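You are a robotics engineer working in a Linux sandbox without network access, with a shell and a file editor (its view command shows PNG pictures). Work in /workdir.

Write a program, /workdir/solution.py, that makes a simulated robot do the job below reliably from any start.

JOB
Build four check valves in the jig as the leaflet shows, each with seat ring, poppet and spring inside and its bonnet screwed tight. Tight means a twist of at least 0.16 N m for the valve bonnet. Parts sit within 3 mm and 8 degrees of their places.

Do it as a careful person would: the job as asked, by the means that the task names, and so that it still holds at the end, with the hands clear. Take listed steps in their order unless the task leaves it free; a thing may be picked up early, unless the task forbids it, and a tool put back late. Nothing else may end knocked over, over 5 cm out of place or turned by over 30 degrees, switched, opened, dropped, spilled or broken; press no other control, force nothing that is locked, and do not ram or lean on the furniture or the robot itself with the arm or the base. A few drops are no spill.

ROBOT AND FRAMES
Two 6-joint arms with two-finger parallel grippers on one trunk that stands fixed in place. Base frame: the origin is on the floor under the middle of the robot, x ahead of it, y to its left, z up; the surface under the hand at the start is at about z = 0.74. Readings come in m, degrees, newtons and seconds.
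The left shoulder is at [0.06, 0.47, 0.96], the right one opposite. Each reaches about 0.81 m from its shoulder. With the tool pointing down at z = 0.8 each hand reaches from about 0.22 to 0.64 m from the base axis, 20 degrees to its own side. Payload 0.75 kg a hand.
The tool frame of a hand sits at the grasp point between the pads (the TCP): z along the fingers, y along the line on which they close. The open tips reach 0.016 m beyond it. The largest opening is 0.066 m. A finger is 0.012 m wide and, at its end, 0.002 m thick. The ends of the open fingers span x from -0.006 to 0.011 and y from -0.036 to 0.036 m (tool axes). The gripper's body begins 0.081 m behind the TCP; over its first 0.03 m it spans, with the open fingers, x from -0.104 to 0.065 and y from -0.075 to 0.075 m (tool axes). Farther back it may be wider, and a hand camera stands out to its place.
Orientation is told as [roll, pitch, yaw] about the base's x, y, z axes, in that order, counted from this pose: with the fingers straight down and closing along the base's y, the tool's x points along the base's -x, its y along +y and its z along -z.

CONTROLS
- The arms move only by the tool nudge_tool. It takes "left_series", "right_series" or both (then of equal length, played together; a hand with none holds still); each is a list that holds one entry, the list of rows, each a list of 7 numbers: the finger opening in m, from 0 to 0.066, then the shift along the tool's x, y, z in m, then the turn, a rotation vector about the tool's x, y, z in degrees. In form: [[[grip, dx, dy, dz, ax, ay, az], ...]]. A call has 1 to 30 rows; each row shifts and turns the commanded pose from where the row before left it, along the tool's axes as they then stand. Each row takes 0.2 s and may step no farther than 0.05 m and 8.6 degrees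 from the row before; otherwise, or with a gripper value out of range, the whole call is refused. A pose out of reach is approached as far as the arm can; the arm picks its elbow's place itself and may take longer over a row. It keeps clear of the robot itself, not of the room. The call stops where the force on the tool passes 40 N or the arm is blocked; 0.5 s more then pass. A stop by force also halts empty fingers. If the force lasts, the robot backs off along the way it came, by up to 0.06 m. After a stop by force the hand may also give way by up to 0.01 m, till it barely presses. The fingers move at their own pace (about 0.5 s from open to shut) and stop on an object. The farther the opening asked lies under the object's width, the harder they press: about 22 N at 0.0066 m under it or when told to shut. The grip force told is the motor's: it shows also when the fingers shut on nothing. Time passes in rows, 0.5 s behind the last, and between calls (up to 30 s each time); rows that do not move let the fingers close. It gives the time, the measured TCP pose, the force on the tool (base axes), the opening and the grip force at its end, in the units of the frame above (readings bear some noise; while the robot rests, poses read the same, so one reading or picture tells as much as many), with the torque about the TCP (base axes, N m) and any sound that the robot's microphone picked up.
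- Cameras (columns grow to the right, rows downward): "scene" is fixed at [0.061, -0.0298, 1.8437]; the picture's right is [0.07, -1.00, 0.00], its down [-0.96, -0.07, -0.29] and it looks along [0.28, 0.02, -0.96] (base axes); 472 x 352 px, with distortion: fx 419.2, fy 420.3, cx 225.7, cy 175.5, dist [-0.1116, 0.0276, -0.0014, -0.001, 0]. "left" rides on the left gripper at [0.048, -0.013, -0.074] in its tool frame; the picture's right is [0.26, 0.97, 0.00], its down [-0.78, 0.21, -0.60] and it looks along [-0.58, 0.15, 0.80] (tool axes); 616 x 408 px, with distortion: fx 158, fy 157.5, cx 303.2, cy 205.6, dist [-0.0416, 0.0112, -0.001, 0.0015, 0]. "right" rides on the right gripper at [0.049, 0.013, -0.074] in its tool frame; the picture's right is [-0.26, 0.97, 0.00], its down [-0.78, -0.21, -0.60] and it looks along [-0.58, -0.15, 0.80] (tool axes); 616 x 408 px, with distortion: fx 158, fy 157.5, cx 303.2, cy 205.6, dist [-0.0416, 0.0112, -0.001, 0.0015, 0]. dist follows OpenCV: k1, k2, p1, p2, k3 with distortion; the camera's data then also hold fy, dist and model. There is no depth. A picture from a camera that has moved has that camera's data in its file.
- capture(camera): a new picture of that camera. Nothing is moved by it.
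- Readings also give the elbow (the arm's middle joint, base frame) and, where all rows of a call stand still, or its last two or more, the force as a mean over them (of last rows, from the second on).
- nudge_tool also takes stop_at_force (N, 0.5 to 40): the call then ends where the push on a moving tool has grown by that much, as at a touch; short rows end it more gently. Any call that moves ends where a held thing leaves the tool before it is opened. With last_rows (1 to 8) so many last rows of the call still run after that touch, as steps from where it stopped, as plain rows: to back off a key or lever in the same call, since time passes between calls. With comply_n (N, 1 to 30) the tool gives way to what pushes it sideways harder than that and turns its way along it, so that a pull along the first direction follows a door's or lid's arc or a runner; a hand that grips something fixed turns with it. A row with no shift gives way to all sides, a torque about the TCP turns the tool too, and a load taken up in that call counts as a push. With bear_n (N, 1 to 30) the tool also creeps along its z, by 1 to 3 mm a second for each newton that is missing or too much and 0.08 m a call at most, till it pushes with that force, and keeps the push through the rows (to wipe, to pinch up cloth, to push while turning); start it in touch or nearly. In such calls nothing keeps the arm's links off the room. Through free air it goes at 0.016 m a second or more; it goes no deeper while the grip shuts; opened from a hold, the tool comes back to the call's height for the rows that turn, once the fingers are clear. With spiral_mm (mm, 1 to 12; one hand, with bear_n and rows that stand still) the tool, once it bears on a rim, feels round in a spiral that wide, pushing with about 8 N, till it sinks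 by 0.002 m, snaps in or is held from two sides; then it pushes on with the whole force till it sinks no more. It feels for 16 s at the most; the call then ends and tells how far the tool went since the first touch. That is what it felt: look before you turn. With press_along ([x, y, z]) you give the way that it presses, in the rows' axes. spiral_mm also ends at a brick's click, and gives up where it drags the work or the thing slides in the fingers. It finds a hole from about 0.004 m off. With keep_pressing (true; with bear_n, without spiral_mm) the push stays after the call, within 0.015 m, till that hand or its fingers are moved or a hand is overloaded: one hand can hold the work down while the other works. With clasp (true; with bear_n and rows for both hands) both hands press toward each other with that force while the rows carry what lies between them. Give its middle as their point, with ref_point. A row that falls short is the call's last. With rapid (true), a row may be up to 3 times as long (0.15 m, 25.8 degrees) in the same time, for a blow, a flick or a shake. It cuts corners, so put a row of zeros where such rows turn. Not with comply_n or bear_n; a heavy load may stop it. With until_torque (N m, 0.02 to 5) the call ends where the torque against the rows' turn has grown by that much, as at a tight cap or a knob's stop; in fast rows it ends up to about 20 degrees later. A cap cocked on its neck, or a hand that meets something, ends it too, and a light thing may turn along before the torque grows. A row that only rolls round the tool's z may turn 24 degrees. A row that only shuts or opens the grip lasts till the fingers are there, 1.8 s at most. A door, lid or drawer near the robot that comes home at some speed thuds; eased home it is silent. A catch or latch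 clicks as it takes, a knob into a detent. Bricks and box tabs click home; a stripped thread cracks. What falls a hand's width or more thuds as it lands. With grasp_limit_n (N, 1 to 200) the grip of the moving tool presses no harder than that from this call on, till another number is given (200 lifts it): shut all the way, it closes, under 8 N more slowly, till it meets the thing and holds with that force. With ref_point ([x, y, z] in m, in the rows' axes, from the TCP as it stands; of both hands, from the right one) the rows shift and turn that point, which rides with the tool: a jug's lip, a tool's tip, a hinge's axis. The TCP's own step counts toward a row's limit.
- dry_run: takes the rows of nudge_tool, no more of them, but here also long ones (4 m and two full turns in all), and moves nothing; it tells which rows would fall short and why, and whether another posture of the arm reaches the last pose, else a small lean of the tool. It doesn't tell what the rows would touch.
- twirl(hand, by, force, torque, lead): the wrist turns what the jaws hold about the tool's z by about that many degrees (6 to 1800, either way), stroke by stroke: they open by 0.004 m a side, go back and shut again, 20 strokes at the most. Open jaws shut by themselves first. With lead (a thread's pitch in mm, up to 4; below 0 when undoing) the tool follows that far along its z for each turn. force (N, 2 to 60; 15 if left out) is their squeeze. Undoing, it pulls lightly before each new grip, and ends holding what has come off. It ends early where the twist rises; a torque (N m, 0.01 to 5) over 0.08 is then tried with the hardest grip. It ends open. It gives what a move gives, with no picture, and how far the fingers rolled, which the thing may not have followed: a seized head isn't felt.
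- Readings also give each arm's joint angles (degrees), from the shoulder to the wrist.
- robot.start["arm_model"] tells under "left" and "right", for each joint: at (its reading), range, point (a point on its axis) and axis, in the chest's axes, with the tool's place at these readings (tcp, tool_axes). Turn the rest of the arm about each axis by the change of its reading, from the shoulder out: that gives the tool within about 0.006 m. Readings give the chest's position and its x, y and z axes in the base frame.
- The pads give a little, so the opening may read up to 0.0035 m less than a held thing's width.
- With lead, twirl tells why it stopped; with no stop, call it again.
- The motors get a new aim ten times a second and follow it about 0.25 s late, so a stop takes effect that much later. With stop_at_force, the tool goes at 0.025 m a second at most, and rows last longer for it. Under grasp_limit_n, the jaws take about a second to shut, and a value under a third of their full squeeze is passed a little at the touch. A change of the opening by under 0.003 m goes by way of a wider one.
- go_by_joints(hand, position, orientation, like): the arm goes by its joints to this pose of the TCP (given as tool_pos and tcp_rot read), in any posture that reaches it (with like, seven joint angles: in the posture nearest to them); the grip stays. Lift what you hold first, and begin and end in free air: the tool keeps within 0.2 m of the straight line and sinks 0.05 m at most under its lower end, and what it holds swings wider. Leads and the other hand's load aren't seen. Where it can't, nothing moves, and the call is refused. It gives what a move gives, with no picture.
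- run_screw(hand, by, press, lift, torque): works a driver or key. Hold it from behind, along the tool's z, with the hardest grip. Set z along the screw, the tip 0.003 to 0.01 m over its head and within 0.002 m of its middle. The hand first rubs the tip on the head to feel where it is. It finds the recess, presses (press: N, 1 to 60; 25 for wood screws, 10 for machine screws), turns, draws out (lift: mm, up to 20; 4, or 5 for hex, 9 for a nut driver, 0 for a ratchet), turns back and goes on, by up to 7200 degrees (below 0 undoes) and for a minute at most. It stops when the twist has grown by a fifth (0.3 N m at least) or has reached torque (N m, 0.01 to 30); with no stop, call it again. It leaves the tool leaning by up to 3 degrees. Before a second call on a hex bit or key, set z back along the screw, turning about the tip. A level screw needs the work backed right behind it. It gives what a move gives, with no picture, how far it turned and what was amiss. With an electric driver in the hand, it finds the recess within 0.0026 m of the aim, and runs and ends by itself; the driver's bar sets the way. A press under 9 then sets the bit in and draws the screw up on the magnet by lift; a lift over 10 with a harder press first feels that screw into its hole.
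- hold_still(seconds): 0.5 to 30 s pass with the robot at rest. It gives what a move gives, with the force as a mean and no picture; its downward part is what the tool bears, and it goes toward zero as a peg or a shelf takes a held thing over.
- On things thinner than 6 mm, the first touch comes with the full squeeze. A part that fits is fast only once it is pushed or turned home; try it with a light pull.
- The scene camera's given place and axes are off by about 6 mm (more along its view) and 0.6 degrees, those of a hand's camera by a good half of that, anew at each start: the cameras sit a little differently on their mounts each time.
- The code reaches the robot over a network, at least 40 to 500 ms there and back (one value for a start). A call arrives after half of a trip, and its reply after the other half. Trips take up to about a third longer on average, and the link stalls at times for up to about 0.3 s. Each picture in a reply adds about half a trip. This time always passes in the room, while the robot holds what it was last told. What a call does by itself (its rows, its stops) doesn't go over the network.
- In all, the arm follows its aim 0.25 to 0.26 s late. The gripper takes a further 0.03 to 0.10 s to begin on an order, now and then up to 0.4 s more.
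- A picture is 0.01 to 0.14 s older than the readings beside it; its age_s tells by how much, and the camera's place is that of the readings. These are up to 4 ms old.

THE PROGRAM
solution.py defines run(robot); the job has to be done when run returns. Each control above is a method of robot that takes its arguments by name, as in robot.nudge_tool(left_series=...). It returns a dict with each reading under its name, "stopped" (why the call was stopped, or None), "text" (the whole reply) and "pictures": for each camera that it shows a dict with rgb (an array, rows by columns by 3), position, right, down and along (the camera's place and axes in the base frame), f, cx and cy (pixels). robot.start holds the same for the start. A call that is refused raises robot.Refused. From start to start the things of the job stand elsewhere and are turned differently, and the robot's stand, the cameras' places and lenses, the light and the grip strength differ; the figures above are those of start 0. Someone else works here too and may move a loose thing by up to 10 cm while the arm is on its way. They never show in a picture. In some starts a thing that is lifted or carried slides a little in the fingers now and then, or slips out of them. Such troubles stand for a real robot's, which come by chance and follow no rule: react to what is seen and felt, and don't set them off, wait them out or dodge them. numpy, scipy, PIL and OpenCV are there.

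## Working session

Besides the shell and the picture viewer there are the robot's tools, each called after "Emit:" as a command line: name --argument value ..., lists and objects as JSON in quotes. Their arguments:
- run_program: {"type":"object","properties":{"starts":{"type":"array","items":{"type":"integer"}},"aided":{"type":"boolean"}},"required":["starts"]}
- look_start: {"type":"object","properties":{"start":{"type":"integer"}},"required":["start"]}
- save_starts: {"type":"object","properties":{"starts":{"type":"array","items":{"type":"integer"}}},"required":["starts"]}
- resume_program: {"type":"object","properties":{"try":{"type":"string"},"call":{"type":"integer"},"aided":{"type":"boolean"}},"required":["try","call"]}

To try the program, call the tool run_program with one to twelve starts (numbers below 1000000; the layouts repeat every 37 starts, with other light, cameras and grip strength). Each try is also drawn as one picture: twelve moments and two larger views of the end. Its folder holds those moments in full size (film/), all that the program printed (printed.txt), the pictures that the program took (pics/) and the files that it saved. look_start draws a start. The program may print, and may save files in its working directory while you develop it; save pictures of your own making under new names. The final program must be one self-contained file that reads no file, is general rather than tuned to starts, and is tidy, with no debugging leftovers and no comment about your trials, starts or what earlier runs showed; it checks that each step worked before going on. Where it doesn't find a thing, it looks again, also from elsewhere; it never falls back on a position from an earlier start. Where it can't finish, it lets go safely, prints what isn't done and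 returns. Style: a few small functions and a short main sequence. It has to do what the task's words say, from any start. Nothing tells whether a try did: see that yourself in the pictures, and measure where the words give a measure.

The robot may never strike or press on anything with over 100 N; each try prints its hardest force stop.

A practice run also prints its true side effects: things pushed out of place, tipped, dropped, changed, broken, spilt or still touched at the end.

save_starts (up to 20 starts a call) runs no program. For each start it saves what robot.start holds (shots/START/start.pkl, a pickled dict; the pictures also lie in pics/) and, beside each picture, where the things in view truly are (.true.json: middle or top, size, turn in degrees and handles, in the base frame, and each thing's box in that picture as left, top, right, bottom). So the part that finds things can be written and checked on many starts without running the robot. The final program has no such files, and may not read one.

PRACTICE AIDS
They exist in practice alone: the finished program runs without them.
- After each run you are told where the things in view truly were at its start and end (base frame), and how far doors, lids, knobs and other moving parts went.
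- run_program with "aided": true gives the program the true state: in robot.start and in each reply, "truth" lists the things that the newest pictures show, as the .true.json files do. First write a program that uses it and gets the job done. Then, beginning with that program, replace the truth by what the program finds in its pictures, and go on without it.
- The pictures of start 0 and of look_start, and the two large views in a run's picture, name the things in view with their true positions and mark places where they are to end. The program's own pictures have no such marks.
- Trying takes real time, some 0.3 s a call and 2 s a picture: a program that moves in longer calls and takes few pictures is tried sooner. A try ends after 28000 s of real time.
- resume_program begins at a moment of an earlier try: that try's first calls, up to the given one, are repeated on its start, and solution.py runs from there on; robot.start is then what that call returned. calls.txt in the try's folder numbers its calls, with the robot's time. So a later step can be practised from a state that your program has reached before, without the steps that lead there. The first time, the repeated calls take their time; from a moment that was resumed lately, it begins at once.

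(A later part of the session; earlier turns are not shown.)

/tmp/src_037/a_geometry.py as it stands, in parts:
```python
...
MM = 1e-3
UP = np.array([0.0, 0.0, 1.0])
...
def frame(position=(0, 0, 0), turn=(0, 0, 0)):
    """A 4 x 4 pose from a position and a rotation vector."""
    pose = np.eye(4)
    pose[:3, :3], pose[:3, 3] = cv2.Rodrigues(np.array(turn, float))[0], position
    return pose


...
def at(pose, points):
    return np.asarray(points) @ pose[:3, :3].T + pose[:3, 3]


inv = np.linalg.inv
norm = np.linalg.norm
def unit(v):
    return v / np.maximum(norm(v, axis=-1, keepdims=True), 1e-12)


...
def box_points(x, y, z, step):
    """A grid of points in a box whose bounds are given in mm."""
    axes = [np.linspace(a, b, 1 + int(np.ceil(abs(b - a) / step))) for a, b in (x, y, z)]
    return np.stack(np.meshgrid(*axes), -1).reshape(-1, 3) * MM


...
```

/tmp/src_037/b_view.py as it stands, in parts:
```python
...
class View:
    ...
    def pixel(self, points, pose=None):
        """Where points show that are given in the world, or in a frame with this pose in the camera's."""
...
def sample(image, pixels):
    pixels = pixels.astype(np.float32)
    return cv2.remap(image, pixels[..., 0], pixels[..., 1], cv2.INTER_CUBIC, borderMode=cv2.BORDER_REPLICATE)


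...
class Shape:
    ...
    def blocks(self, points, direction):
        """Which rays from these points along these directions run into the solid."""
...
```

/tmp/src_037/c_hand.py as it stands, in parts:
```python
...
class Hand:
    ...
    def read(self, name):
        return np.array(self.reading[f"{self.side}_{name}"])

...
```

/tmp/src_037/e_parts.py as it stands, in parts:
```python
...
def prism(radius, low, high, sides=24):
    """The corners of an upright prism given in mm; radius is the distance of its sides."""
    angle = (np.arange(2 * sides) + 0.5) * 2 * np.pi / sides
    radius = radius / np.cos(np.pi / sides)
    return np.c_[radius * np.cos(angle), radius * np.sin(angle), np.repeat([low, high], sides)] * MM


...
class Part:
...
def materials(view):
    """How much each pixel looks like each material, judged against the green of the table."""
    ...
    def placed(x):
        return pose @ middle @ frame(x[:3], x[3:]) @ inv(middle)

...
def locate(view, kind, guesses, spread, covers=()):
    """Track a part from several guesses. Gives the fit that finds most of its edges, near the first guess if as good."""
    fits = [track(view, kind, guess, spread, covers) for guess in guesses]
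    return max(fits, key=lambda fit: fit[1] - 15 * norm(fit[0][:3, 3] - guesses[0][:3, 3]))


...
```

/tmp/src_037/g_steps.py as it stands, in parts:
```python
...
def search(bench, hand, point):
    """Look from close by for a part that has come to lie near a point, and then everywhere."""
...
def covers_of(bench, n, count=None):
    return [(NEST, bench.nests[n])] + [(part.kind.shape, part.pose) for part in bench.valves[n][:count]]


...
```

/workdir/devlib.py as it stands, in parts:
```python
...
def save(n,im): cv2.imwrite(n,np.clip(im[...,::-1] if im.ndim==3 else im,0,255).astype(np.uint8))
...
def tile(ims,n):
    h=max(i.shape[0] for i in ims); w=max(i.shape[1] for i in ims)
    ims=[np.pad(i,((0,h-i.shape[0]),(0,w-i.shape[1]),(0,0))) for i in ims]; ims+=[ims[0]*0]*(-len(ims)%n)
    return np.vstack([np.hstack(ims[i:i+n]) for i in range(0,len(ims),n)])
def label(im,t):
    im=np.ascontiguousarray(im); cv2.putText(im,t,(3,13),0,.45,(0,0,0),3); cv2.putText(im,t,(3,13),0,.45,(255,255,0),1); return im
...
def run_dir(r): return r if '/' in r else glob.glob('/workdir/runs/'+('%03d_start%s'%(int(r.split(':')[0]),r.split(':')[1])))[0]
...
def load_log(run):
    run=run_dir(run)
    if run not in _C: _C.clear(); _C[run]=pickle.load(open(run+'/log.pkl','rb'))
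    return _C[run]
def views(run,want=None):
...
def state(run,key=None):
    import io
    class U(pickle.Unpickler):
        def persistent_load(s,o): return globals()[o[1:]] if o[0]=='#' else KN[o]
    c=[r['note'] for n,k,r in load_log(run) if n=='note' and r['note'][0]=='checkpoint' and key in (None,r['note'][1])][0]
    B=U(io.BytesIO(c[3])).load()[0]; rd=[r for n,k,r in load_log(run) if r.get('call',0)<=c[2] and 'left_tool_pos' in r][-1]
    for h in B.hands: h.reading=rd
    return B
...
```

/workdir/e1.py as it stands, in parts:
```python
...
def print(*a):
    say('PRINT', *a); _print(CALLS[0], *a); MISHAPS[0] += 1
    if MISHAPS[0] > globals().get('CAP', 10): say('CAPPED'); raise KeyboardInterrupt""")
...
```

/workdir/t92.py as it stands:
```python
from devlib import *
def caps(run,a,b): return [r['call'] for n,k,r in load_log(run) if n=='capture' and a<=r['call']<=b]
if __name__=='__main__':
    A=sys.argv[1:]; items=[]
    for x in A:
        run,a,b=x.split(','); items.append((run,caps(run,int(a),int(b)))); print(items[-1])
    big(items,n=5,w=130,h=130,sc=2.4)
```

View /workdir/v/a.png

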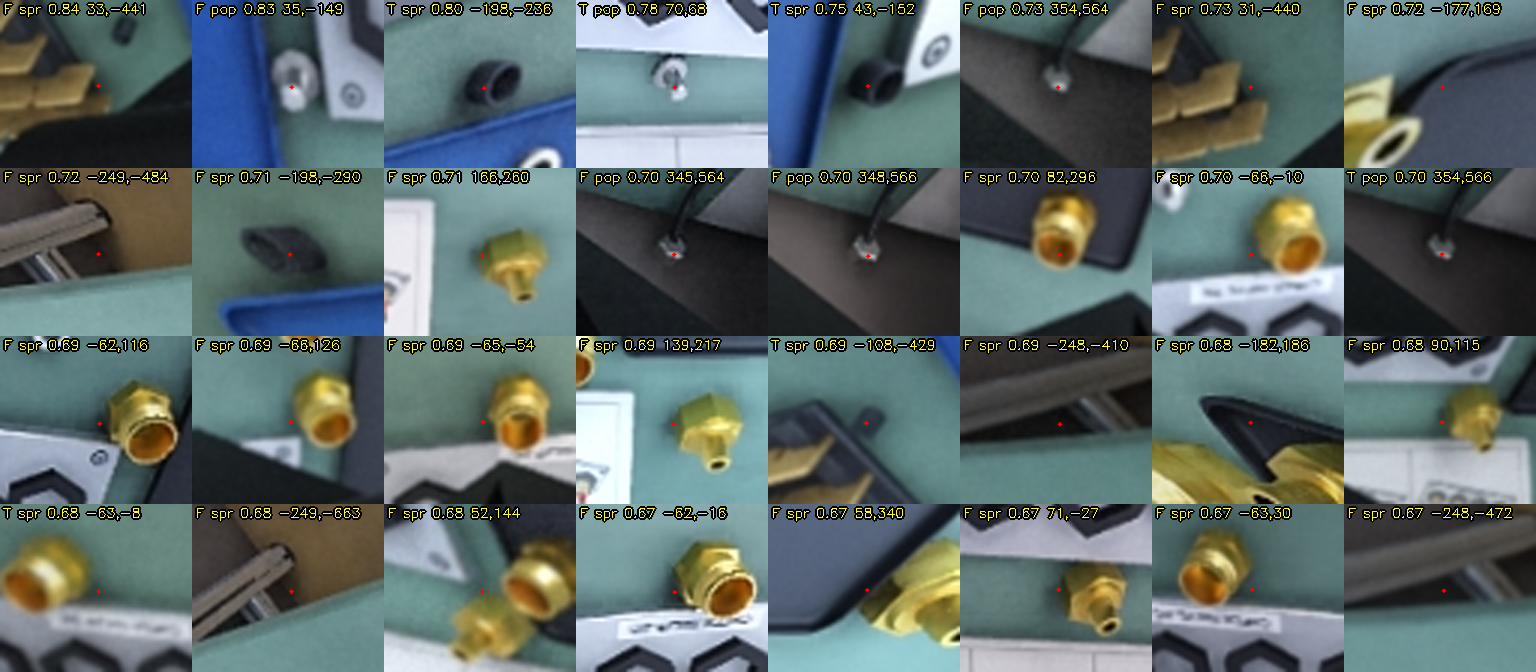

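```bash
cd /workdir && grep -h "reach" runs/037_*/log.txt | grep '!' | cut -c1-330 | head -3; python - <<'E'
from devlib import *
import re
for s in range(25,37):
    run='37:%d'%s; R={r['call']:(k,r) for n,k,r in load_log(run) if 'call' in r}; out=[]
    L=open(run_dir(run)+'/log.txt').read().split('\n')
    for i,l in enumerate(L):
        w=l.split()
        if len(w)>2 and w[1]=='FELT':
            c=int(w[0])
            if c+2 not in R or R[c+2][0].get('camera'): continue
            key=[x for x in R[c+2][0] if x.endswith('_series')]
            if not key: continue
            side=key[0][:-7]; rows=R[c+2][0][key[0]][0]
            if rows[0][0]==0: continue
            p=[np.array(R[j][1][side+'_tool_pos']) for j in (c-1,c+1,c+2)]
            ok=[x for x in L[i+1:i+8] if 'CONFIRM' in x]
            d=(p[1]-p[0])*1e3; bad=ok and 'False' in ok[0]
            if d[2]>1.2 or bad or norm(d[:2])>2: out.append('%s%s %.1f/%.1f'%('*' if bad else '',w[2][:3],norm(d[:2]),d[2]))
    print(s,' | '.join(out))
E
```

```text
25 *sea 0.1/0.4
26 bod 0.6/1.4 | *sea 0.3/0.5 | sea 1.2/2.3 | pop 1.1/3.5 | pop 0.9/1.3
27 sea 0.9/1.3 | bon 0.8/1.4
28 bod 0.6/1.3 | *spr 0.2/0.1 | *bon 0.2/0.2
29 bod 0.4/1.5 | sea 0.4/1.8
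30 bod 0.2/1.4 | pop 0.6/3.0
31 bod 0.4/3.4
32 bod 0.1/2.9 | *bon 0.8/4.0 | *bon 0.5/0.1
33 spr 0.3/2.5
34 bod 0.9/3.6 | *bon 0.2/0.3 | *bon 0.3/0.0 | *bon 0.9/1.3
35 
36 sea 1.2/4.7 | sea 1.0/1.8 | pop 0.4/1.7 | bon 0.4/1.3
```

```bash
cd /workdir && for s in 25 26 28; do grep -B14 -m1 -E "CONFIRM (seat ring|spring) [0-9] False" runs/037_start$s/log.txt | grep -E "FELT|placed|CONFIRM|load|wiggled" | tail -8 | cut -c1-190;  grep -A12 -m1 -E "CONFIRM (seat ring|spring) [0-9] False" runs/037_start$s/log.txt | grep -E "survey|CONFIRM|pick" | tail -n +2| cut -c1-150; done; python - <<'E'
from devlib import *
for run in ('37:25','37:27'):
    seen=set()
    for n,k,r in load_log(run):
        t=r.get('text','')
        for l in t.split('\n'):
            if 'reach' in l and l[:25] not in seen: seen.add(l[:25]); print(r['call'],l[:300])
E
```

```text
276      wiggled (0.004,) [474.    6.6 795.2] [12.2 13.1  9.5]
278    load [-2.3 -0.4 -0.4] change [0.  0.  0.1] [ 0.2 -0.2 -0. ] 0.54 w 19.2 T[0.9 0.1] z[38. 47.] tilt 0 yaw -136.0
278    FELT seat ring [ 1.1 -1.9 38.7] shift [-0.4 -0.6] tips 43.3 [13.6 14.   8.9]
282    placed seat ring 1 False 0.43
285    placed seat ring 1 False 0.40
288    placed seat ring 1 False 0.42
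291    placed seat ring 1 False 0.46
291    CONFIRM seat ring 1 False 0.46 T[-0.5  2.5] z[11. 37.] tilt 90 yaw -121.0
389 survey [('sea', 334, -351), ('sea', 309, -402), ('sea', 273, -135), ('pop', 316, -36), ('pop', 536, -278), ('pop', 380, -84), ('pop', 366, -26), (
401    CONFIRM seat ring 1 [ 0.2  0.1 13.6] yaw 0.0 tilt 0.0 0.49 T[-0.5  2.5] z[11. 37.] tilt 90 yaw -121.0
401  pick seat ring right (10, -5) [ 334.4 -350.6  742. ] yaw 0.0 tilt 0.0 1.12
317    load [-2.  -0.5  1.3] change [-0.1 -0.   0. ] [ 0.3 -0.1  0. ] 0.75 w 18.8 T[-2.   1.4] z[39. 47.] tilt 0 yaw 35.0
326    load [-1.9 -0.5  1.3] change [ 0.  0. -0.] [-0.1 -0.1  0. ] 0.82 w 18.8 T[-2.3  1.4] z[37. 45.] tilt 1 yaw 35.0
326    FELT seat ring [ 0.6 -0.6 38.7] shift [-0.4 -0.6] tips 44.1 [-4.7 -5.7  6.9]
330    placed seat ring 2 False 0.00
333    placed seat ring 2 False 0.00
336    placed seat ring 2 False 0.32
339    placed seat ring 2 False 0.00
339    CONFIRM seat ring 2 False 0.00 T[-0.5  2.6] z[14. 22.] tilt 0 yaw 34.0
437 survey [('sea', 411, -334), ('pop', 531, -252), ('bon', 529, 294), ('pop', 412, 5), ('bon', 681, 335), ('pop', 508, -113), ('pop', 359, 13), ('spr
443    CONFIRM seat ring 2 [ 0.4 -0.6 14.7] yaw 0.0 tilt 0.0 0.89 T[-0.5  2.6] z[14. 22.] tilt 0 yaw 34.0
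443  pick seat ring right (10, 55) [ 410.7 -334.2  742. ] yaw 0.0 tilt 0.0 1.10
636    load [-1.4 -0.3  0.6] change [-0.  0.  0.] [ 0. -0.  0.] 0.93 w 14.4 T[-3.7  1. ] z[48. 69.] tilt 1 yaw -57.0
648    load [-1.4 -0.4  0.7] change [-0.1 -0.1 -0.1] [-0.1  0.1  0. ] 0.61 w 14.4 T[-3.9  0.4] z[32. 54.] tilt 1 yaw -57.0
648    FELT spring [ 0.9  0.6 33.8] shift [-0.5 -0.5] tips 47.6 [4.  6.5 3.9]
652    placed spring 3 False 0.72
655    placed spring 3 False 0.50
658    placed spring 3 False 0.48
661    placed spring 3 False 0.71
661    CONFIRM spring 3 False 0.71 T[-4.4  1.1] z[28. 49.] tilt 0 yaw -57.0
758 survey [('bon', 450, 263), ('bon', 604, 295), ('bon', 290, 88), ('bon', 383, 15), ('spr', 351, -391)] [0, 0, 0, 1, 4] trays [(-48.0, -258.5, 0.0),
763    CONFIRM spring 3 [ 0.3  0.2 27.7] yaw 0.0 tilt 0.0 0.35 T[-4.4  1.1] z[28. 49.] tilt 0 yaw -57.0
763  pick spring right (10, 20) [ 350.8 -390.6  742. ] yaw 0.0 tilt 0.0 0.91
480 left hand out of reach, approached as far as the arm can: row 3 (row 3: the arm would meet the robot's body; short by 0.004 m and 0.0 degrees)
346 right hand out of reach, approached as far as the arm can: row 5 (row 5: the arm would meet the robot's body; short by 0.005 m and 0.0 degrees)
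```

```bash
cd /workdir && python - <<'E'
import re,glob,numpy as np
for f in sorted(glob.glob('runs/037_*/log.txt'))+sorted(glob.glob('runs/027_*/log.txt')):
    out=[]
    for l in open(f):
        w=l.split()
        if len(w)<3: continue
        if w[1]=='pick': kind=w[2]; lean=re.search(r'\((-?\d+)',l).group(1)
        if w[1]=='insert': a=np.radians(float(w[3]))
        if w[1]=='target': e=np.array(re.search(r'AT \[(.*?)\]',l).group(1).split(),float)
        if w[1]=='load': g=np.array(re.search(r'load \[(.*?)\]',l).group(1).split(),float)
        if w[1]=='FELT' and kind=='seat': out.append('L%s %.1f,%.1f,%.1f g%.1f'%(lean,e[0]*np.cos(a)+e[1]*np.sin(a),-e[0]*np.sin(a)+e[1]*np.cos(a),e[2],g[2]))
        if w[1]=='CONFIRM' and w[2]=='seat' and out: out[-1]+=' %s%s'%('*'*('False' in l),re.search(r' (0\.\d\d) ',l+' ').group(1))
    print(f[5:16].replace('_start',':'),' | '.join(out[:7]))
E
python t92.py 37:25,270,291 37:26,330,339 37:26,443,443 37:28,652,661
```

```text
037:25 L20 1.9,-1.0,38.7 g-0.4 *0.46 0.49 | L10 -0.2,0.1,38.2 g-0.5 0.60 | L30 1.2,0.2,38.5 g-0.3 0.57
037:26 L25 0.0,0.1,36.7 g-0.4 0.87 | L15 0.2,-0.0,37.4 g0.1 0.75 | L40 0.8,-0.2,38.7 g1.3 *0.00 0.89 | L10 1.5,0.4,37.6 g-1.0 0.71
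037:27 L20 -0.8,-0.1,36.8 g0.4 0.66 | L10 -0.5,0.0,37.6 g-1.6 0.81 | L35 1.5,-0.3,38.3 g-0.8 0.51 | L10 -0.2,-0.7,37.1 g-0.7 0.88
037:28 L20 1.3,0.9,37.1 g0.3 0.61 | L10 0.6,-0.2,39.0 g-1.9 0.76 | L35 0.5,-0.1,38.3 g-0.0 0.67 | L10 0.4,-0.1,36.9 g-0.2 0.84
037:29 L15 0.8,-0.6,37.2 g-1.2 0.77 | L10 0.2,0.7,37.9 g-0.9 0.78 | L35 0.8,-0.4,39.1 g0.1 0.65 | L10 -0.1,0.6,37.2 g-0.5 0.86
037:30 L30 1.5,0.2,38.8 g-0.8 0.49 | L15 1.1,0.0,37.5 g-0.1 0.71 | L15 -0.0,0.6,37.6 g-0.7 0.82 | L10 0.1,-0.7,37.0 g-0.7 0.84
037:31 
037:32 L15 0.8,0.6,38.8 g-2.2 0.74 | L10 -0.2,0.1,37.1 g-0.2 0.70 | L35 2.9,-0.5,39.4 g0.7 0.58 | L15 1.1,0.4,38.3 g-1.0 0.68
037:33 L20 -0.9,-0.0,36.9 g-1.2 0.78 | L20 1.0,-0.2,37.0 g-0.1 0.77 | L40 1.5,-0.0,38.2 g0.8 0.68 | L10 0.3,0.0,36.7 g-0.1 0.86
037:34 L35 0.5,-0.1,38.4 g0.5 0.49 | L20 0.4,0.1,38.3 g-0.4 0.62 | L25 0.1,0.3,38.2 g-0.3 0.61 | L35 1.8,0.1,39.0 g0.0 0.73
037:35 L25 1.1,-0.0,38.8 g-0.9 0.52 | L15 1.7,0.0,36.8 g-0.6 0.73 | L25 1.1,-0.0,37.7 g0.2 0.59 | L10 0.2,-0.0,37.4 g0.1 0.61
037:36 L25 0.1,-0.0,38.8 g-0.6 0.77 | L15 0.0,0.2,37.1 g0.1 0.72 | L40 1.5,-0.6,37.4 g1.2 0.67 | L10 0.0,0.0,37.9 g-1.2 0.63
027:13 
027:14 
027:15 
027:16 
027:17 
027:18 
027:19 
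027:20 
027:21 
027:22 
027:23 
027:24 
('37:25', [270, 278, 282, 285, 288, 291])
('37:26', [330, 333, 336, 339])
('37:26', [443])
('37:28', [652, 655, 658, 661])
```

View /workdir/v/a.png

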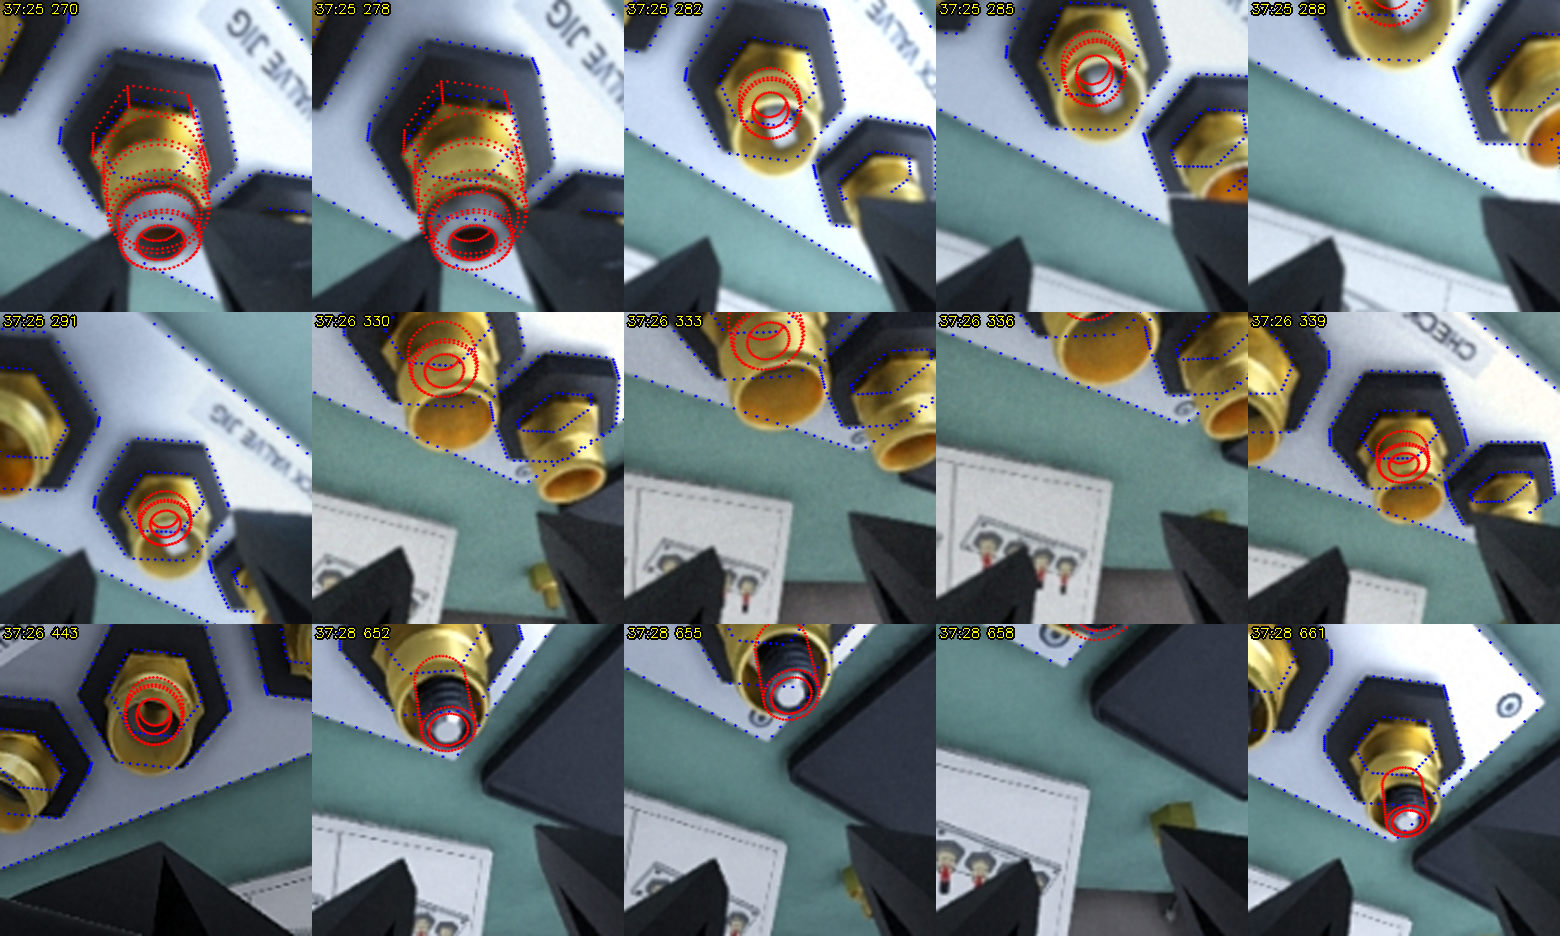

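```bash
cd /workdir && cat > t106.py <<'E'
# rings on edge, and the spring's darkness
from devlib import *
from multiprocessing import Pool
def one(s):
    run='37:%d'%s; L=[l.split() for l in open(run_dir(run)+'/log.txt')]
    pl={int(w[0]):(w[2],int(w[3+(w[2]=='seat')])) for w in L if len(w)>3 and w[1]=='placed' and w[2]!='bonnet'}
    keys=[r['note'][1:3] for n,k,r in load_log(run) if n=='note' and r['note'][0]=='checkpoint']; o={'seat':[],'body':[],'poppet':[],'spring':[]}
    for v in views(run,set(pl)):
        kind,n=pl[v.call]; B=state(run,[k for k,c in keys if c<=v.call][-1]); nest=B.nests[n]
        seen=[x for x in v.notes if x[0]=='jig'][0][1]; v.pose=B.jig@inv(seen)
        if kind in('seat','body'):
            covers=[(BODY.shape,nest)] if kind=='body' else covers_of(B,n,1)
            p0,s0=locate(v,RING,[nest@frame(14*MM*UP)],[1,1,2,0,0,0],covers)
            p1,s1=locate(v,RING,[nest@frame(24.4*MM*UP,a*UP)@frame(turn=[0,np.pi/2,0])@frame(-3.6*MM*UP) for a in np.radians(range(0,180,15))],[1,1,1,5,5,0],covers)
            eye=at(inv(nest),v.pose[:3,3]); ang=np.degrees(np.arctan2(norm(eye[:2]),eye[2]-.03))
            o[kind].append('%.2f/%.2f@%d'%(s0,s1,ang))
        else:
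            pose=nest@frame(28*MM*UP) if kind=='poppet' else v.pose@[x for x in v.notes if x[0]=='fit'][-1][2]
            P=prism(7,14.5,17.5); e=at(inv(pose),v.pose[:3,3]); P=P[unit(P[:,:2])@unit(e[:2])>.5]
            o[kind].append('%.2f'%sample(materials(v)['dark'],v.pixel(at(pose,P))[None]).mean())
    return '%d ring %s\n   none %s | spring %s | none %s'%(s,' '.join(o['seat']),' '.join(o['body']),' '.join(o['spring']),' '.join(o['poppet']))
if __name__=='__main__':
    with Pool(2) as P: print('\n'.join(P.map(one,[25,26,27,28,29,30,32,33,34,35,36],1)))
E
python t106.py
```

```text
25 ring 0.43/0.40@29 0.40/0.39@25 0.42/0.47@21 0.46/0.45@33 0.33/0.47@25 0.40/0.52@27 0.49/0.46@32 0.60/0.37@22 0.57/0.39@35
   none 0.49/0.53@29 0.64/0.50@22 0.55/0.52@27 0.44/0.47@27 | spring  | none 
26 ring 0.87/0.40@34 0.75/0.48@28 0.00/0.45@46 0.00/0.50@47 0.32/0.47@43 0.00/0.65@47 0.89/0.55@23 0.71/0.50@25
   none 0.23/0.57@35 0.23/0.46@27 0.37/0.44@27 0.72/0.50@25 | spring 0.79 0.86 0.94 0.56 | none 0.24 0.56 0.58 0.74
27 ring 0.66/0.46@33 0.81/0.49@25 0.51/0.53@43 0.88/0.49@27
   none 0.22/0.34@29 0.37/0.43@27 0.38/0.45@26 0.00/0.56@49 | spring 0.78 0.70 0.97 0.95 0.95 0.99 0.85 | none 0.42 0.50 0.21 0.45
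28 ring 0.61/0.44@32 0.76/0.49@25 0.48/0.54@40 0.67/0.40@38 0.84/0.56@23
   none 0.30/0.51@24 0.33/0.51@25 0.32/0.43@23 0.38/0.41@25 | spring 0.66 0.82 0.74 0.67 0.86 0.77 0.67 0.70 | none 0.22 0.39 0.26 0.46
29 ring 0.77/0.38@28 0.78/0.54@27 0.65/0.56@41 0.86/0.51@26
   none 0.43/0.49@25 0.30/0.50@34 0.32/0.43@26 0.00/0.41@45 | spring 0.71 0.48 0.90 0.68 | none 0.19 0.50 0.40 0.46
30 ring 0.49/0.57@39 0.71/0.46@29 0.82/0.56@31 0.84/0.53@27
   none 0.30/0.40@38 0.42/0.56@29 0.31/0.55@30 0.48/0.56@27 | spring  | none 0.72 0.75 0.35 0.38 0.73 0.71 0.19 0.29 0.75 0.78 0.52 0.09 0.51 0.29 0.69
32 ring 0.74/0.47@29 0.70/0.41@25 0.58/0.52@41 0.68/0.49@29
   none 0.25/0.42@27 0.48/0.49@25 0.28/0.43@26 0.00/0.41@46 | spring 0.83 0.90 0.63 0.86 | none 0.50 0.55 0.12 0.50
33 ring 0.78/0.54@32 0.48/0.50@32 0.77/0.44@25 0.00/0.48@46 0.68/0.44@46 0.86/0.49@25
   none 0.30/0.28@32 0.29/0.42@31 0.51/0.41@24 0.31/0.48@26 | spring 0.87 0.82 0.42 0.81 | none 0.54 0.24 0.56 0.65
34 ring 0.49/0.49@41 0.62/0.39@33 0.61/0.51@37 0.16/0.60@42 0.73/0.46@20
   none 0.29/0.36@31 0.25/0.45@33 0.35/0.41@25 0.28/0.41@26 | spring 0.91 0.76 0.78 0.84 0.69 0.70 0.75 0.82 | none 0.39 0.15 0.33 0.31
35 ring 0.52/0.34@34 0.73/0.46@28 0.59/0.47@36 0.61/0.46@25
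   none 0.32/0.40@35 0.25/0.39@28 0.50/0.45@24 0.29/0.33@32 | spring 0.25 0.28 0.29 0.86 0.18 0.41 0.47 0.71 0.42 0.33 0.32 0.93 0.52 0.40 0.40 | none 0.32 0.32 0.56 0.21
36 ring 0.77/0.46@32 0.72/0.43@29 0.00/0.47@45 0.67/0.41@40 0.63/0.49@26
   none 0.31/0.42@35 0.28/0.36@40 0.34/0.51@26 0.38/0.43@26 | spring 0.92 0.81 0.83 0.61 | none 0.26 0.38 0.17 0.65
```

```bash
cd /workdir && cat > t107.py <<'E'
from devlib import *
from multiprocessing import Pool
G=np.stack(np.meshgrid(np.linspace(-14,14,57),np.linspace(-14,14,57),[40.]),-1)[:,:,0]*MM
def one(s):
    run='37:%d'%s; L=[l.split() for l in open(run_dir(run)+'/log.txt')]
    pl={int(w[0]):(w[2],int(w[3+(w[2]=='seat')])) for w in L if len(w)>3 and w[1]=='placed' and w[2]!='bonnet'}
    keys=[r['note'][1:3] for n,k,r in load_log(run) if n=='note' and r['note'][0]=='checkpoint']; o=[]
    for v in views(run,set(pl)):
        kind,n=pl[v.call]; B=state(run,[k for k,c in keys if c<=v.call][-1])
        seen=[x for x in v.notes if x[0]=='jig'][0][1]; v.pose=B.jig@inv(seen); v.notes=v.reading=v.picture=v.truth=None
        fit=locate(v,BODY,[B.nests[n]],[1,1,.5,0,0,2],[(NEST,B.nests[n])])[0]
        o.append((s,v.call,kind,n,v,B.nests[n],fit,[p.pose for p in B.valves[n]]))
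    return o
if __name__=='__main__':
    with Pool(2) as P: R=sum(P.map(one,[25,26,27,28,29,30,32,33,34,35,36],1),[])
    for r in R: r[4].rgb=np.uint8(r[4].rgb)
    pickle.dump(R,open('/tmp/placed.pkl','wb'))
    ims=[]
    for s,c,kind,n,v,nest,fit,val in [r for r in R if r[2]=='seat'][:44]+[r for r in R if r[2]=='body'][:16]:
        e=at(inv(fit),v.pose[:3,3]); im=sample(np.float32(v.rgb),v.pixel(at(fit@frame(turn=np.arctan2(e[1],e[0])*UP),G))).transpose(1,0,2)
        ims.append(label(np.uint8(np.clip(cv2.resize(im,None,fx=2.2,fy=2.2),0,255)),'%d %d %s'%(s,c,kind[:2])))
    save('v/a.png',tile(ims,12))
E
python t107.py
```

```text
(no output)
```

View /workdir/v/a.png

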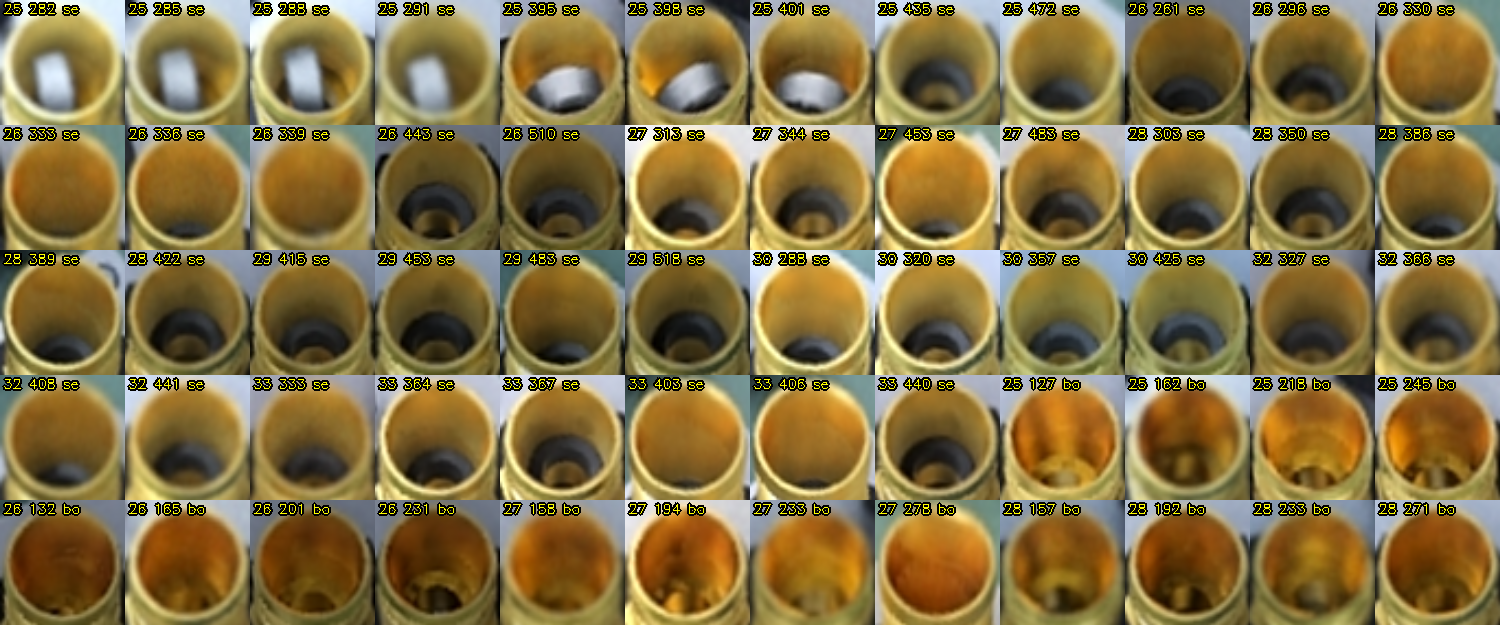

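```bash
cd /workdir && cat > t108.py <<'E'
from devlib import *
R=pickle.load(open('/tmp/placed.pkl','rb'))
G=np.stack(np.meshgrid(np.linspace(-20,14,69),np.linspace(-14,14,57),[40.]),-1)[:,:,0]*MM
ims=[]
for s,c,kind,n,v,nest,fit,val in [r for r in R if r[2]=='poppet' and r[0]!=30][:24]+[r for r in R if r[2]=='spring'][::2][:24]:
    e=at(inv(fit),v.pose[:3,3]); im=sample(np.float32(v.rgb),v.pixel(at(fit@frame(turn=np.arctan2(e[1],e[0])*UP),G))).transpose(1,0,2)
    ims.append(label(np.uint8(np.clip(cv2.resize(im,None,fx=2.2,fy=2.2),0,255)),'%d %d %s'%(s,c,kind[:2])))
save('v/a.png',tile(ims,12))
E
python t108.py
```

```text
(no output)
```

View /workdir/v/a.png

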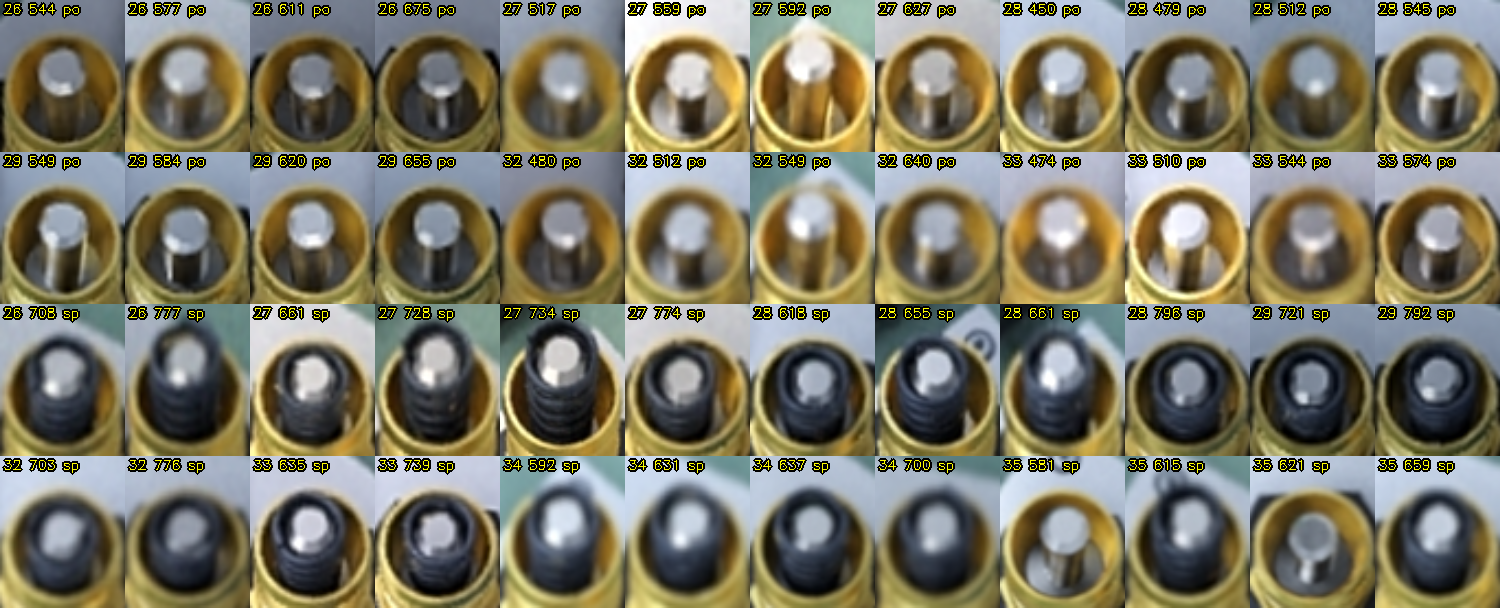

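```bash
cd /workdir && cat > t109.py <<'E'
from devlib import *
R=pickle.load(open('/tmp/placed.pkl','rb'))
MOUTH=np.array([p for p in box_points((-10,10),(-10,10),(40,40),1) if norm(p[:2])<10.3*MM])
def pale(v):
    r,g,b=np.moveaxis(v.rgb+1,2,0); return np.clip(b/r,0,1)
def ring(v,body):
    mouth=at(body,MOUTH); p=sample(pale(v),v.pixel(mouth)[None])[0]
    poses=[body@frame(14*MM*UP)]+[body@frame(24.4*MM*UP,a*UP)@frame(turn=[0,np.pi/2,0])@frame(-3.6*MM*UP) for a in np.radians(range(0,180,15))]
    out=[]
    for pose in poses:
        pts=at(inv(pose),mouth); m=RING.shape.blocks(pts,pts-at(inv(pose),v.pose[:3,3]))
        out.append((np.corrcoef(m,p)[0,1],p[m].mean()-p[~m].mean(),m.mean()) if m.sum()>3 else (0,0,0))
    e=max(out[1:]); return out[0],e
for kind in ('seat','body'):
    o=[]
    for s,c,k,n,v,nest,fit,val in R:
        if k==kind:
            v.rgb=np.float32(v.rgb); f,e=ring(v,fit); o.append('%d:%d %.2f,%.2f(%.2f) e%.2f,%.2f'%(s,c,*f,*e[:2]))
    print(kind,' | '.join(o if kind=='seat' else sorted(o,key=lambda x:-float(x.split()[1].split(',')[1].split('(')[0]))[:10]))
for kind in ('spring','poppet'):
    o=[]
    for s,c,k,n,v,nest,fit,val in R:
        if k==kind and s!=30:
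            v.rgb=np.float32(v.rgb); M=materials(v); m=np.minimum(M['dark']+.3,1)*(M['brass']<.3)
            P=np.vstack([prism(6.5,19,19,16),prism(7,13,16)]); e=at(inv(fit),v.pose[:3,3]); P=P[(P[:,2]>.018)|(unit(P[:,:2])@unit(e[:2])>.5)]
            o.append((round(float(max(sample(m,v.pixel(at(fit,P+d))[None]).mean() for d in box_points((-1.5,1.5),(-1.5,1.5),(28,28),1.5))),2),s,c))
    print(kind,sorted(o) if kind=='spring' else sorted(o)[::-1][:8])
E
python t109.py
```

```text
seat 25:282 0.36,0.22(0.25) e0.80,0.45 | 25:285 0.23,0.14(0.28) e0.76,0.44 | 25:288 0.09,0.06(0.29) e0.73,0.43 | 25:291 0.52,0.33(0.21) e0.85,0.47 | 25:395 0.62,0.45(0.29) e0.81,0.53 | 25:398 0.55,0.41(0.26) e0.80,0.54 | 25:401 0.88,0.63(0.24) e0.84,0.54 | 25:435 0.84,0.41(0.29) e0.72,0.32 | 25:472 0.89,0.56(0.17) e0.79,0.39 | 26:261 0.90,0.63(0.18) e0.80,0.47 | 26:296 0.79,0.42(0.25) e0.70,0.32 | 26:330 0.00,0.00(0.00) e0.62,0.12 | 26:333 0.00,0.00(0.00) e0.64,0.09 | 26:336 0.70,0.73(0.02) e0.61,0.23 | 26:339 0.00,0.00(0.00) e0.63,0.10 | 26:443 0.89,0.49(0.31) e0.69,0.35 | 26:510 0.87,0.49(0.29) e0.75,0.39 | 27:313 0.78,0.40(0.22) e0.72,0.33 | 27:344 0.76,0.35(0.29) e0.70,0.29 | 27:453 0.78,0.61(0.04) e0.65,0.23 | 27:483 0.77,0.37(0.26) e0.68,0.29 | 28:303 0.86,0.51(0.22) e0.78,0.40 | 28:350 0.83,0.43(0.28) e0.69,0.33 | 28:386 0.84,0.68(0.08) e0.69,0.34 | 28:389 0.90,0.66(0.12) e0.75,0.40 | 28:422 0.81,0.41(0.29) e0.66,0.31 | 29:415 0.92,0.52(0.25) e0.72,0.36 | 29:453 0.80,0.42(0.26) e0.70,0.33 | 29:483 0.88,0.64(0.08) e0.63,0.29 | 29:518 0.76,0.41(0.28) e0.68,0.33 | 30:288 0.85,0.66(0.09) e0.72,0.37 | 30:320 0.87,0.48(0.24) e0.73,0.35 | 30:357 0.90,0.52(0.24) e0.83,0.42 | 30:425 0.83,0.44(0.27) e0.78,0.37 | 32:327 0.91,0.51(0.26) e0.77,0.39 | 32:366 0.81,0.39(0.28) e0.71,0.31 | 32:408 0.74,0.61(0.07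) e0.72,0.35 | 32:441 0.83,0.45(0.25) e0.75,0.36 | 33:333 0.86,0.45(0.23) e0.76,0.34 | 33:364 0.78,0.44(0.22) e0.74,0.36 | 33:367 0.82,0.42(0.30) e0.71,0.34 | 33:403 0.00,0.00(0.00) e0.61,0.09 | 33:406 0.00,0.00(0.00) e0.63,0.09 | 33:440 0.72,0.34(0.28) e0.61,0.26 | 34:308 0.81,0.56(0.07) e0.70,0.28 | 34:339 0.82,0.45(0.21) e0.79,0.37 | 34:373 0.83,0.52(0.14) e0.74,0.35 | 34:412 0.71,0.59(0.04) e0.63,0.23 | 34:415 0.80,0.37(0.31) e0.71,0.31 | 35:357 0.82,0.52(0.19) e0.79,0.42 | 35:387 0.84,0.46(0.26) e0.71,0.34 | 35:420 0.86,0.59(0.16) e0.80,0.44 | 35:446 0.80,0.40(0.28) e0.70,0.32 | 36:254 0.90,0.54(0.22) e0.81,0.42 | 36:286 0.86,0.48(0.25) e0.73,0.36 | 36:321 0.00,0.00(0.00) e0.59,0.19 | 36:324 0.85,0.70(0.08) e0.71,0.37 | 36:394 0.89,0.45(0.28) e0.77,0.35
body 26:201 0.27,0.03(0.26) e0.17,0.02 | 36:194 0.21,0.03(0.28) e0.19,0.02 | 25:162 0.17,0.02(0.29) e0.31,0.04 | 27:194 0.15,0.02(0.26) e0.20,0.02 | 35:253 0.13,0.02(0.26) e0.28,0.04 | 25:127 0.03,0.01(0.26) e0.34,0.06 | 26:165 0.09,0.01(0.27) e0.16,0.01 | 26:231 0.06,0.01(0.29) e0.29,0.05 | 28:192 0.04,0.01(0.29) e0.13,0.02 | 30:221 0.11,0.01(0.25) e0.33,0.04
spring [(0.13, 35, 624), (0.13, 35, 668), (0.14, 35, 584), (0.18, 35, 578), (0.22, 35, 581), (0.24, 35, 711), (0.3, 35, 618), (0.39, 35, 665), (0.42, 35, 662), (0.47, 35, 621), (0.47, 35, 708), (0.52, 35, 705), (0.82, 28, 655), (0.85, 28, 658), (0.87, 28, 652), (0.88, 28, 661), (0.89, 29, 721), (0.89, 33, 701), (0.89, 34, 592), (0.9, 34, 589), (0.92, 27, 731), (0.92, 28, 763), (0.92, 29, 689), (0.93, 34, 595), (0.93, 34, 637), (0.94, 33, 604), (0.94, 33, 635), (0.94, 34, 631), (0.94, 35, 615), (0.94, 35, 702), (0.95, 26, 848), (0.95, 27, 695), (0.95, 27, 728), (0.95, 27, 734), (0.95, 27, 774), (0.95, 36, 672), (0.96, 27, 661), (0.96, 27, 737), (0.96, 28, 583),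 (0.96, 34, 634), (0.96, 36, 634), (0.97, 28, 796), (0.97, 29, 792), (0.97, 32, 741), (0.97, 34, 669), (0.97, 35, 659), (0.97, 36, 596), (0.97, 36, 735), (0.98, 26, 708), (0.98, 26, 739), (0.98, 26, 777), (0.98, 29, 756), (0.98, 32, 671), (0.98, 34, 700), (0.99, 33, 739), (1.0, 32, 703), (1.0, 32, 776), (1.01, 28, 618)]
poppet [(0.49, 33, 544), (0.45, 26, 675), (0.42, 35, 544), (0.35, 33, 574), (0.35, 26, 577), (0.34, 29, 655), (0.32, 33, 474), (0.31, 27, 627)]
```

```bash
cd /workdir && cat > t110.py <<'E'
from devlib import *
R=pickle.load(open('/tmp/placed.pkl','rb'))
MOUTH=np.array([p for p in box_points((-10,10),(-10,10),(40,40),1) if norm(p[:2])<10*MM])
for kind in ('seat','body'):
    o=[]
    for s,c,k,n,v,nest,fit,val in R:
        if k==kind:
            r,g,b=sample(np.float32(v.rgb),v.pixel(at(fit,MOUTH))[None])[0].T
            grey=b>.7*r
            o.append((round(float(np.percentile(b,95)/np.median(r)),2),round(float(grey.mean()),2),s,c))
    print(kind,sorted(o)[::-1][:14],'\n grey',sorted(x[1] for x in o))
E
python t110.py
```

```text
seat [(1.75, 0.37, 25, 288), (1.68, 0.36, 25, 285), (1.68, 0.34, 25, 282), (1.64, 0.34, 25, 291), (1.48, 0.28, 25, 401), (1.44, 0.33, 25, 395), (1.44, 0.32, 25, 398), (0.83, 0.32, 30, 425), (0.83, 0.27, 34, 415), (0.76, 0.24, 25, 435), (0.75, 0.26, 30, 357), (0.72, 0.21, 33, 367), (0.7, 0.27, 26, 510), (0.69, 0.26, 36, 394)] 
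 grey [0.0, 0.0, 0.0, 0.0, 0.0, 0.03, 0.03, 0.04, 0.04, 0.07, 0.07, 0.1, 0.1, 0.1, 0.12, 0.13, 0.14, 0.15, 0.15, 0.16, 0.17, 0.18, 0.18, 0.18, 0.18, 0.18, 0.18, 0.18, 0.19, 0.19, 0.19, 0.2, 0.2, 0.2, 0.2, 0.21, 0.21, 0.21, 0.21, 0.21, 0.22, 0.22, 0.22, 0.23, 0.24, 0.26, 0.26, 0.26, 0.27, 0.27, 0.28, 0.32, 0.32, 0.33, 0.34, 0.34, 0.36, 0.37]
body [(0.4, 0.0, 29, 385), (0.36, 0.0, 32, 292), (0.34, 0.0, 35, 291), (0.31, 0.0, 28, 233), (0.29, 0.0, 25, 162), (0.28, 0.0, 29, 315), (0.28, 0.0, 25, 127), (0.27, 0.0, 36, 159), (0.26, 0.0, 34, 273), (0.26, 0.0, 34, 242), (0.26, 0.0, 32, 216), (0.26, 0.0, 30, 149), (0.26, 0.0, 28, 157), (0.25, 0.0, 30, 252)] 
 grey [0.0, 0.0, 0.0, 0.0, 0.0, 0.0, 0.0, 0.0, 0.0, 0.0, 0.0, 0.0, 0.0, 0.0, 0.0, 0.0, 0.0, 0.0, 0.0, 0.0, 0.0, 0.0, 0.0, 0.0, 0.0, 0.0, 0.0, 0.0, 0.0, 0.0, 0.0, 0.0, 0.0, 0.0, 0.0, 0.0, 0.0, 0.0, 0.0, 0.0, 0.0, 0.0, 0.0, 0.0]
```

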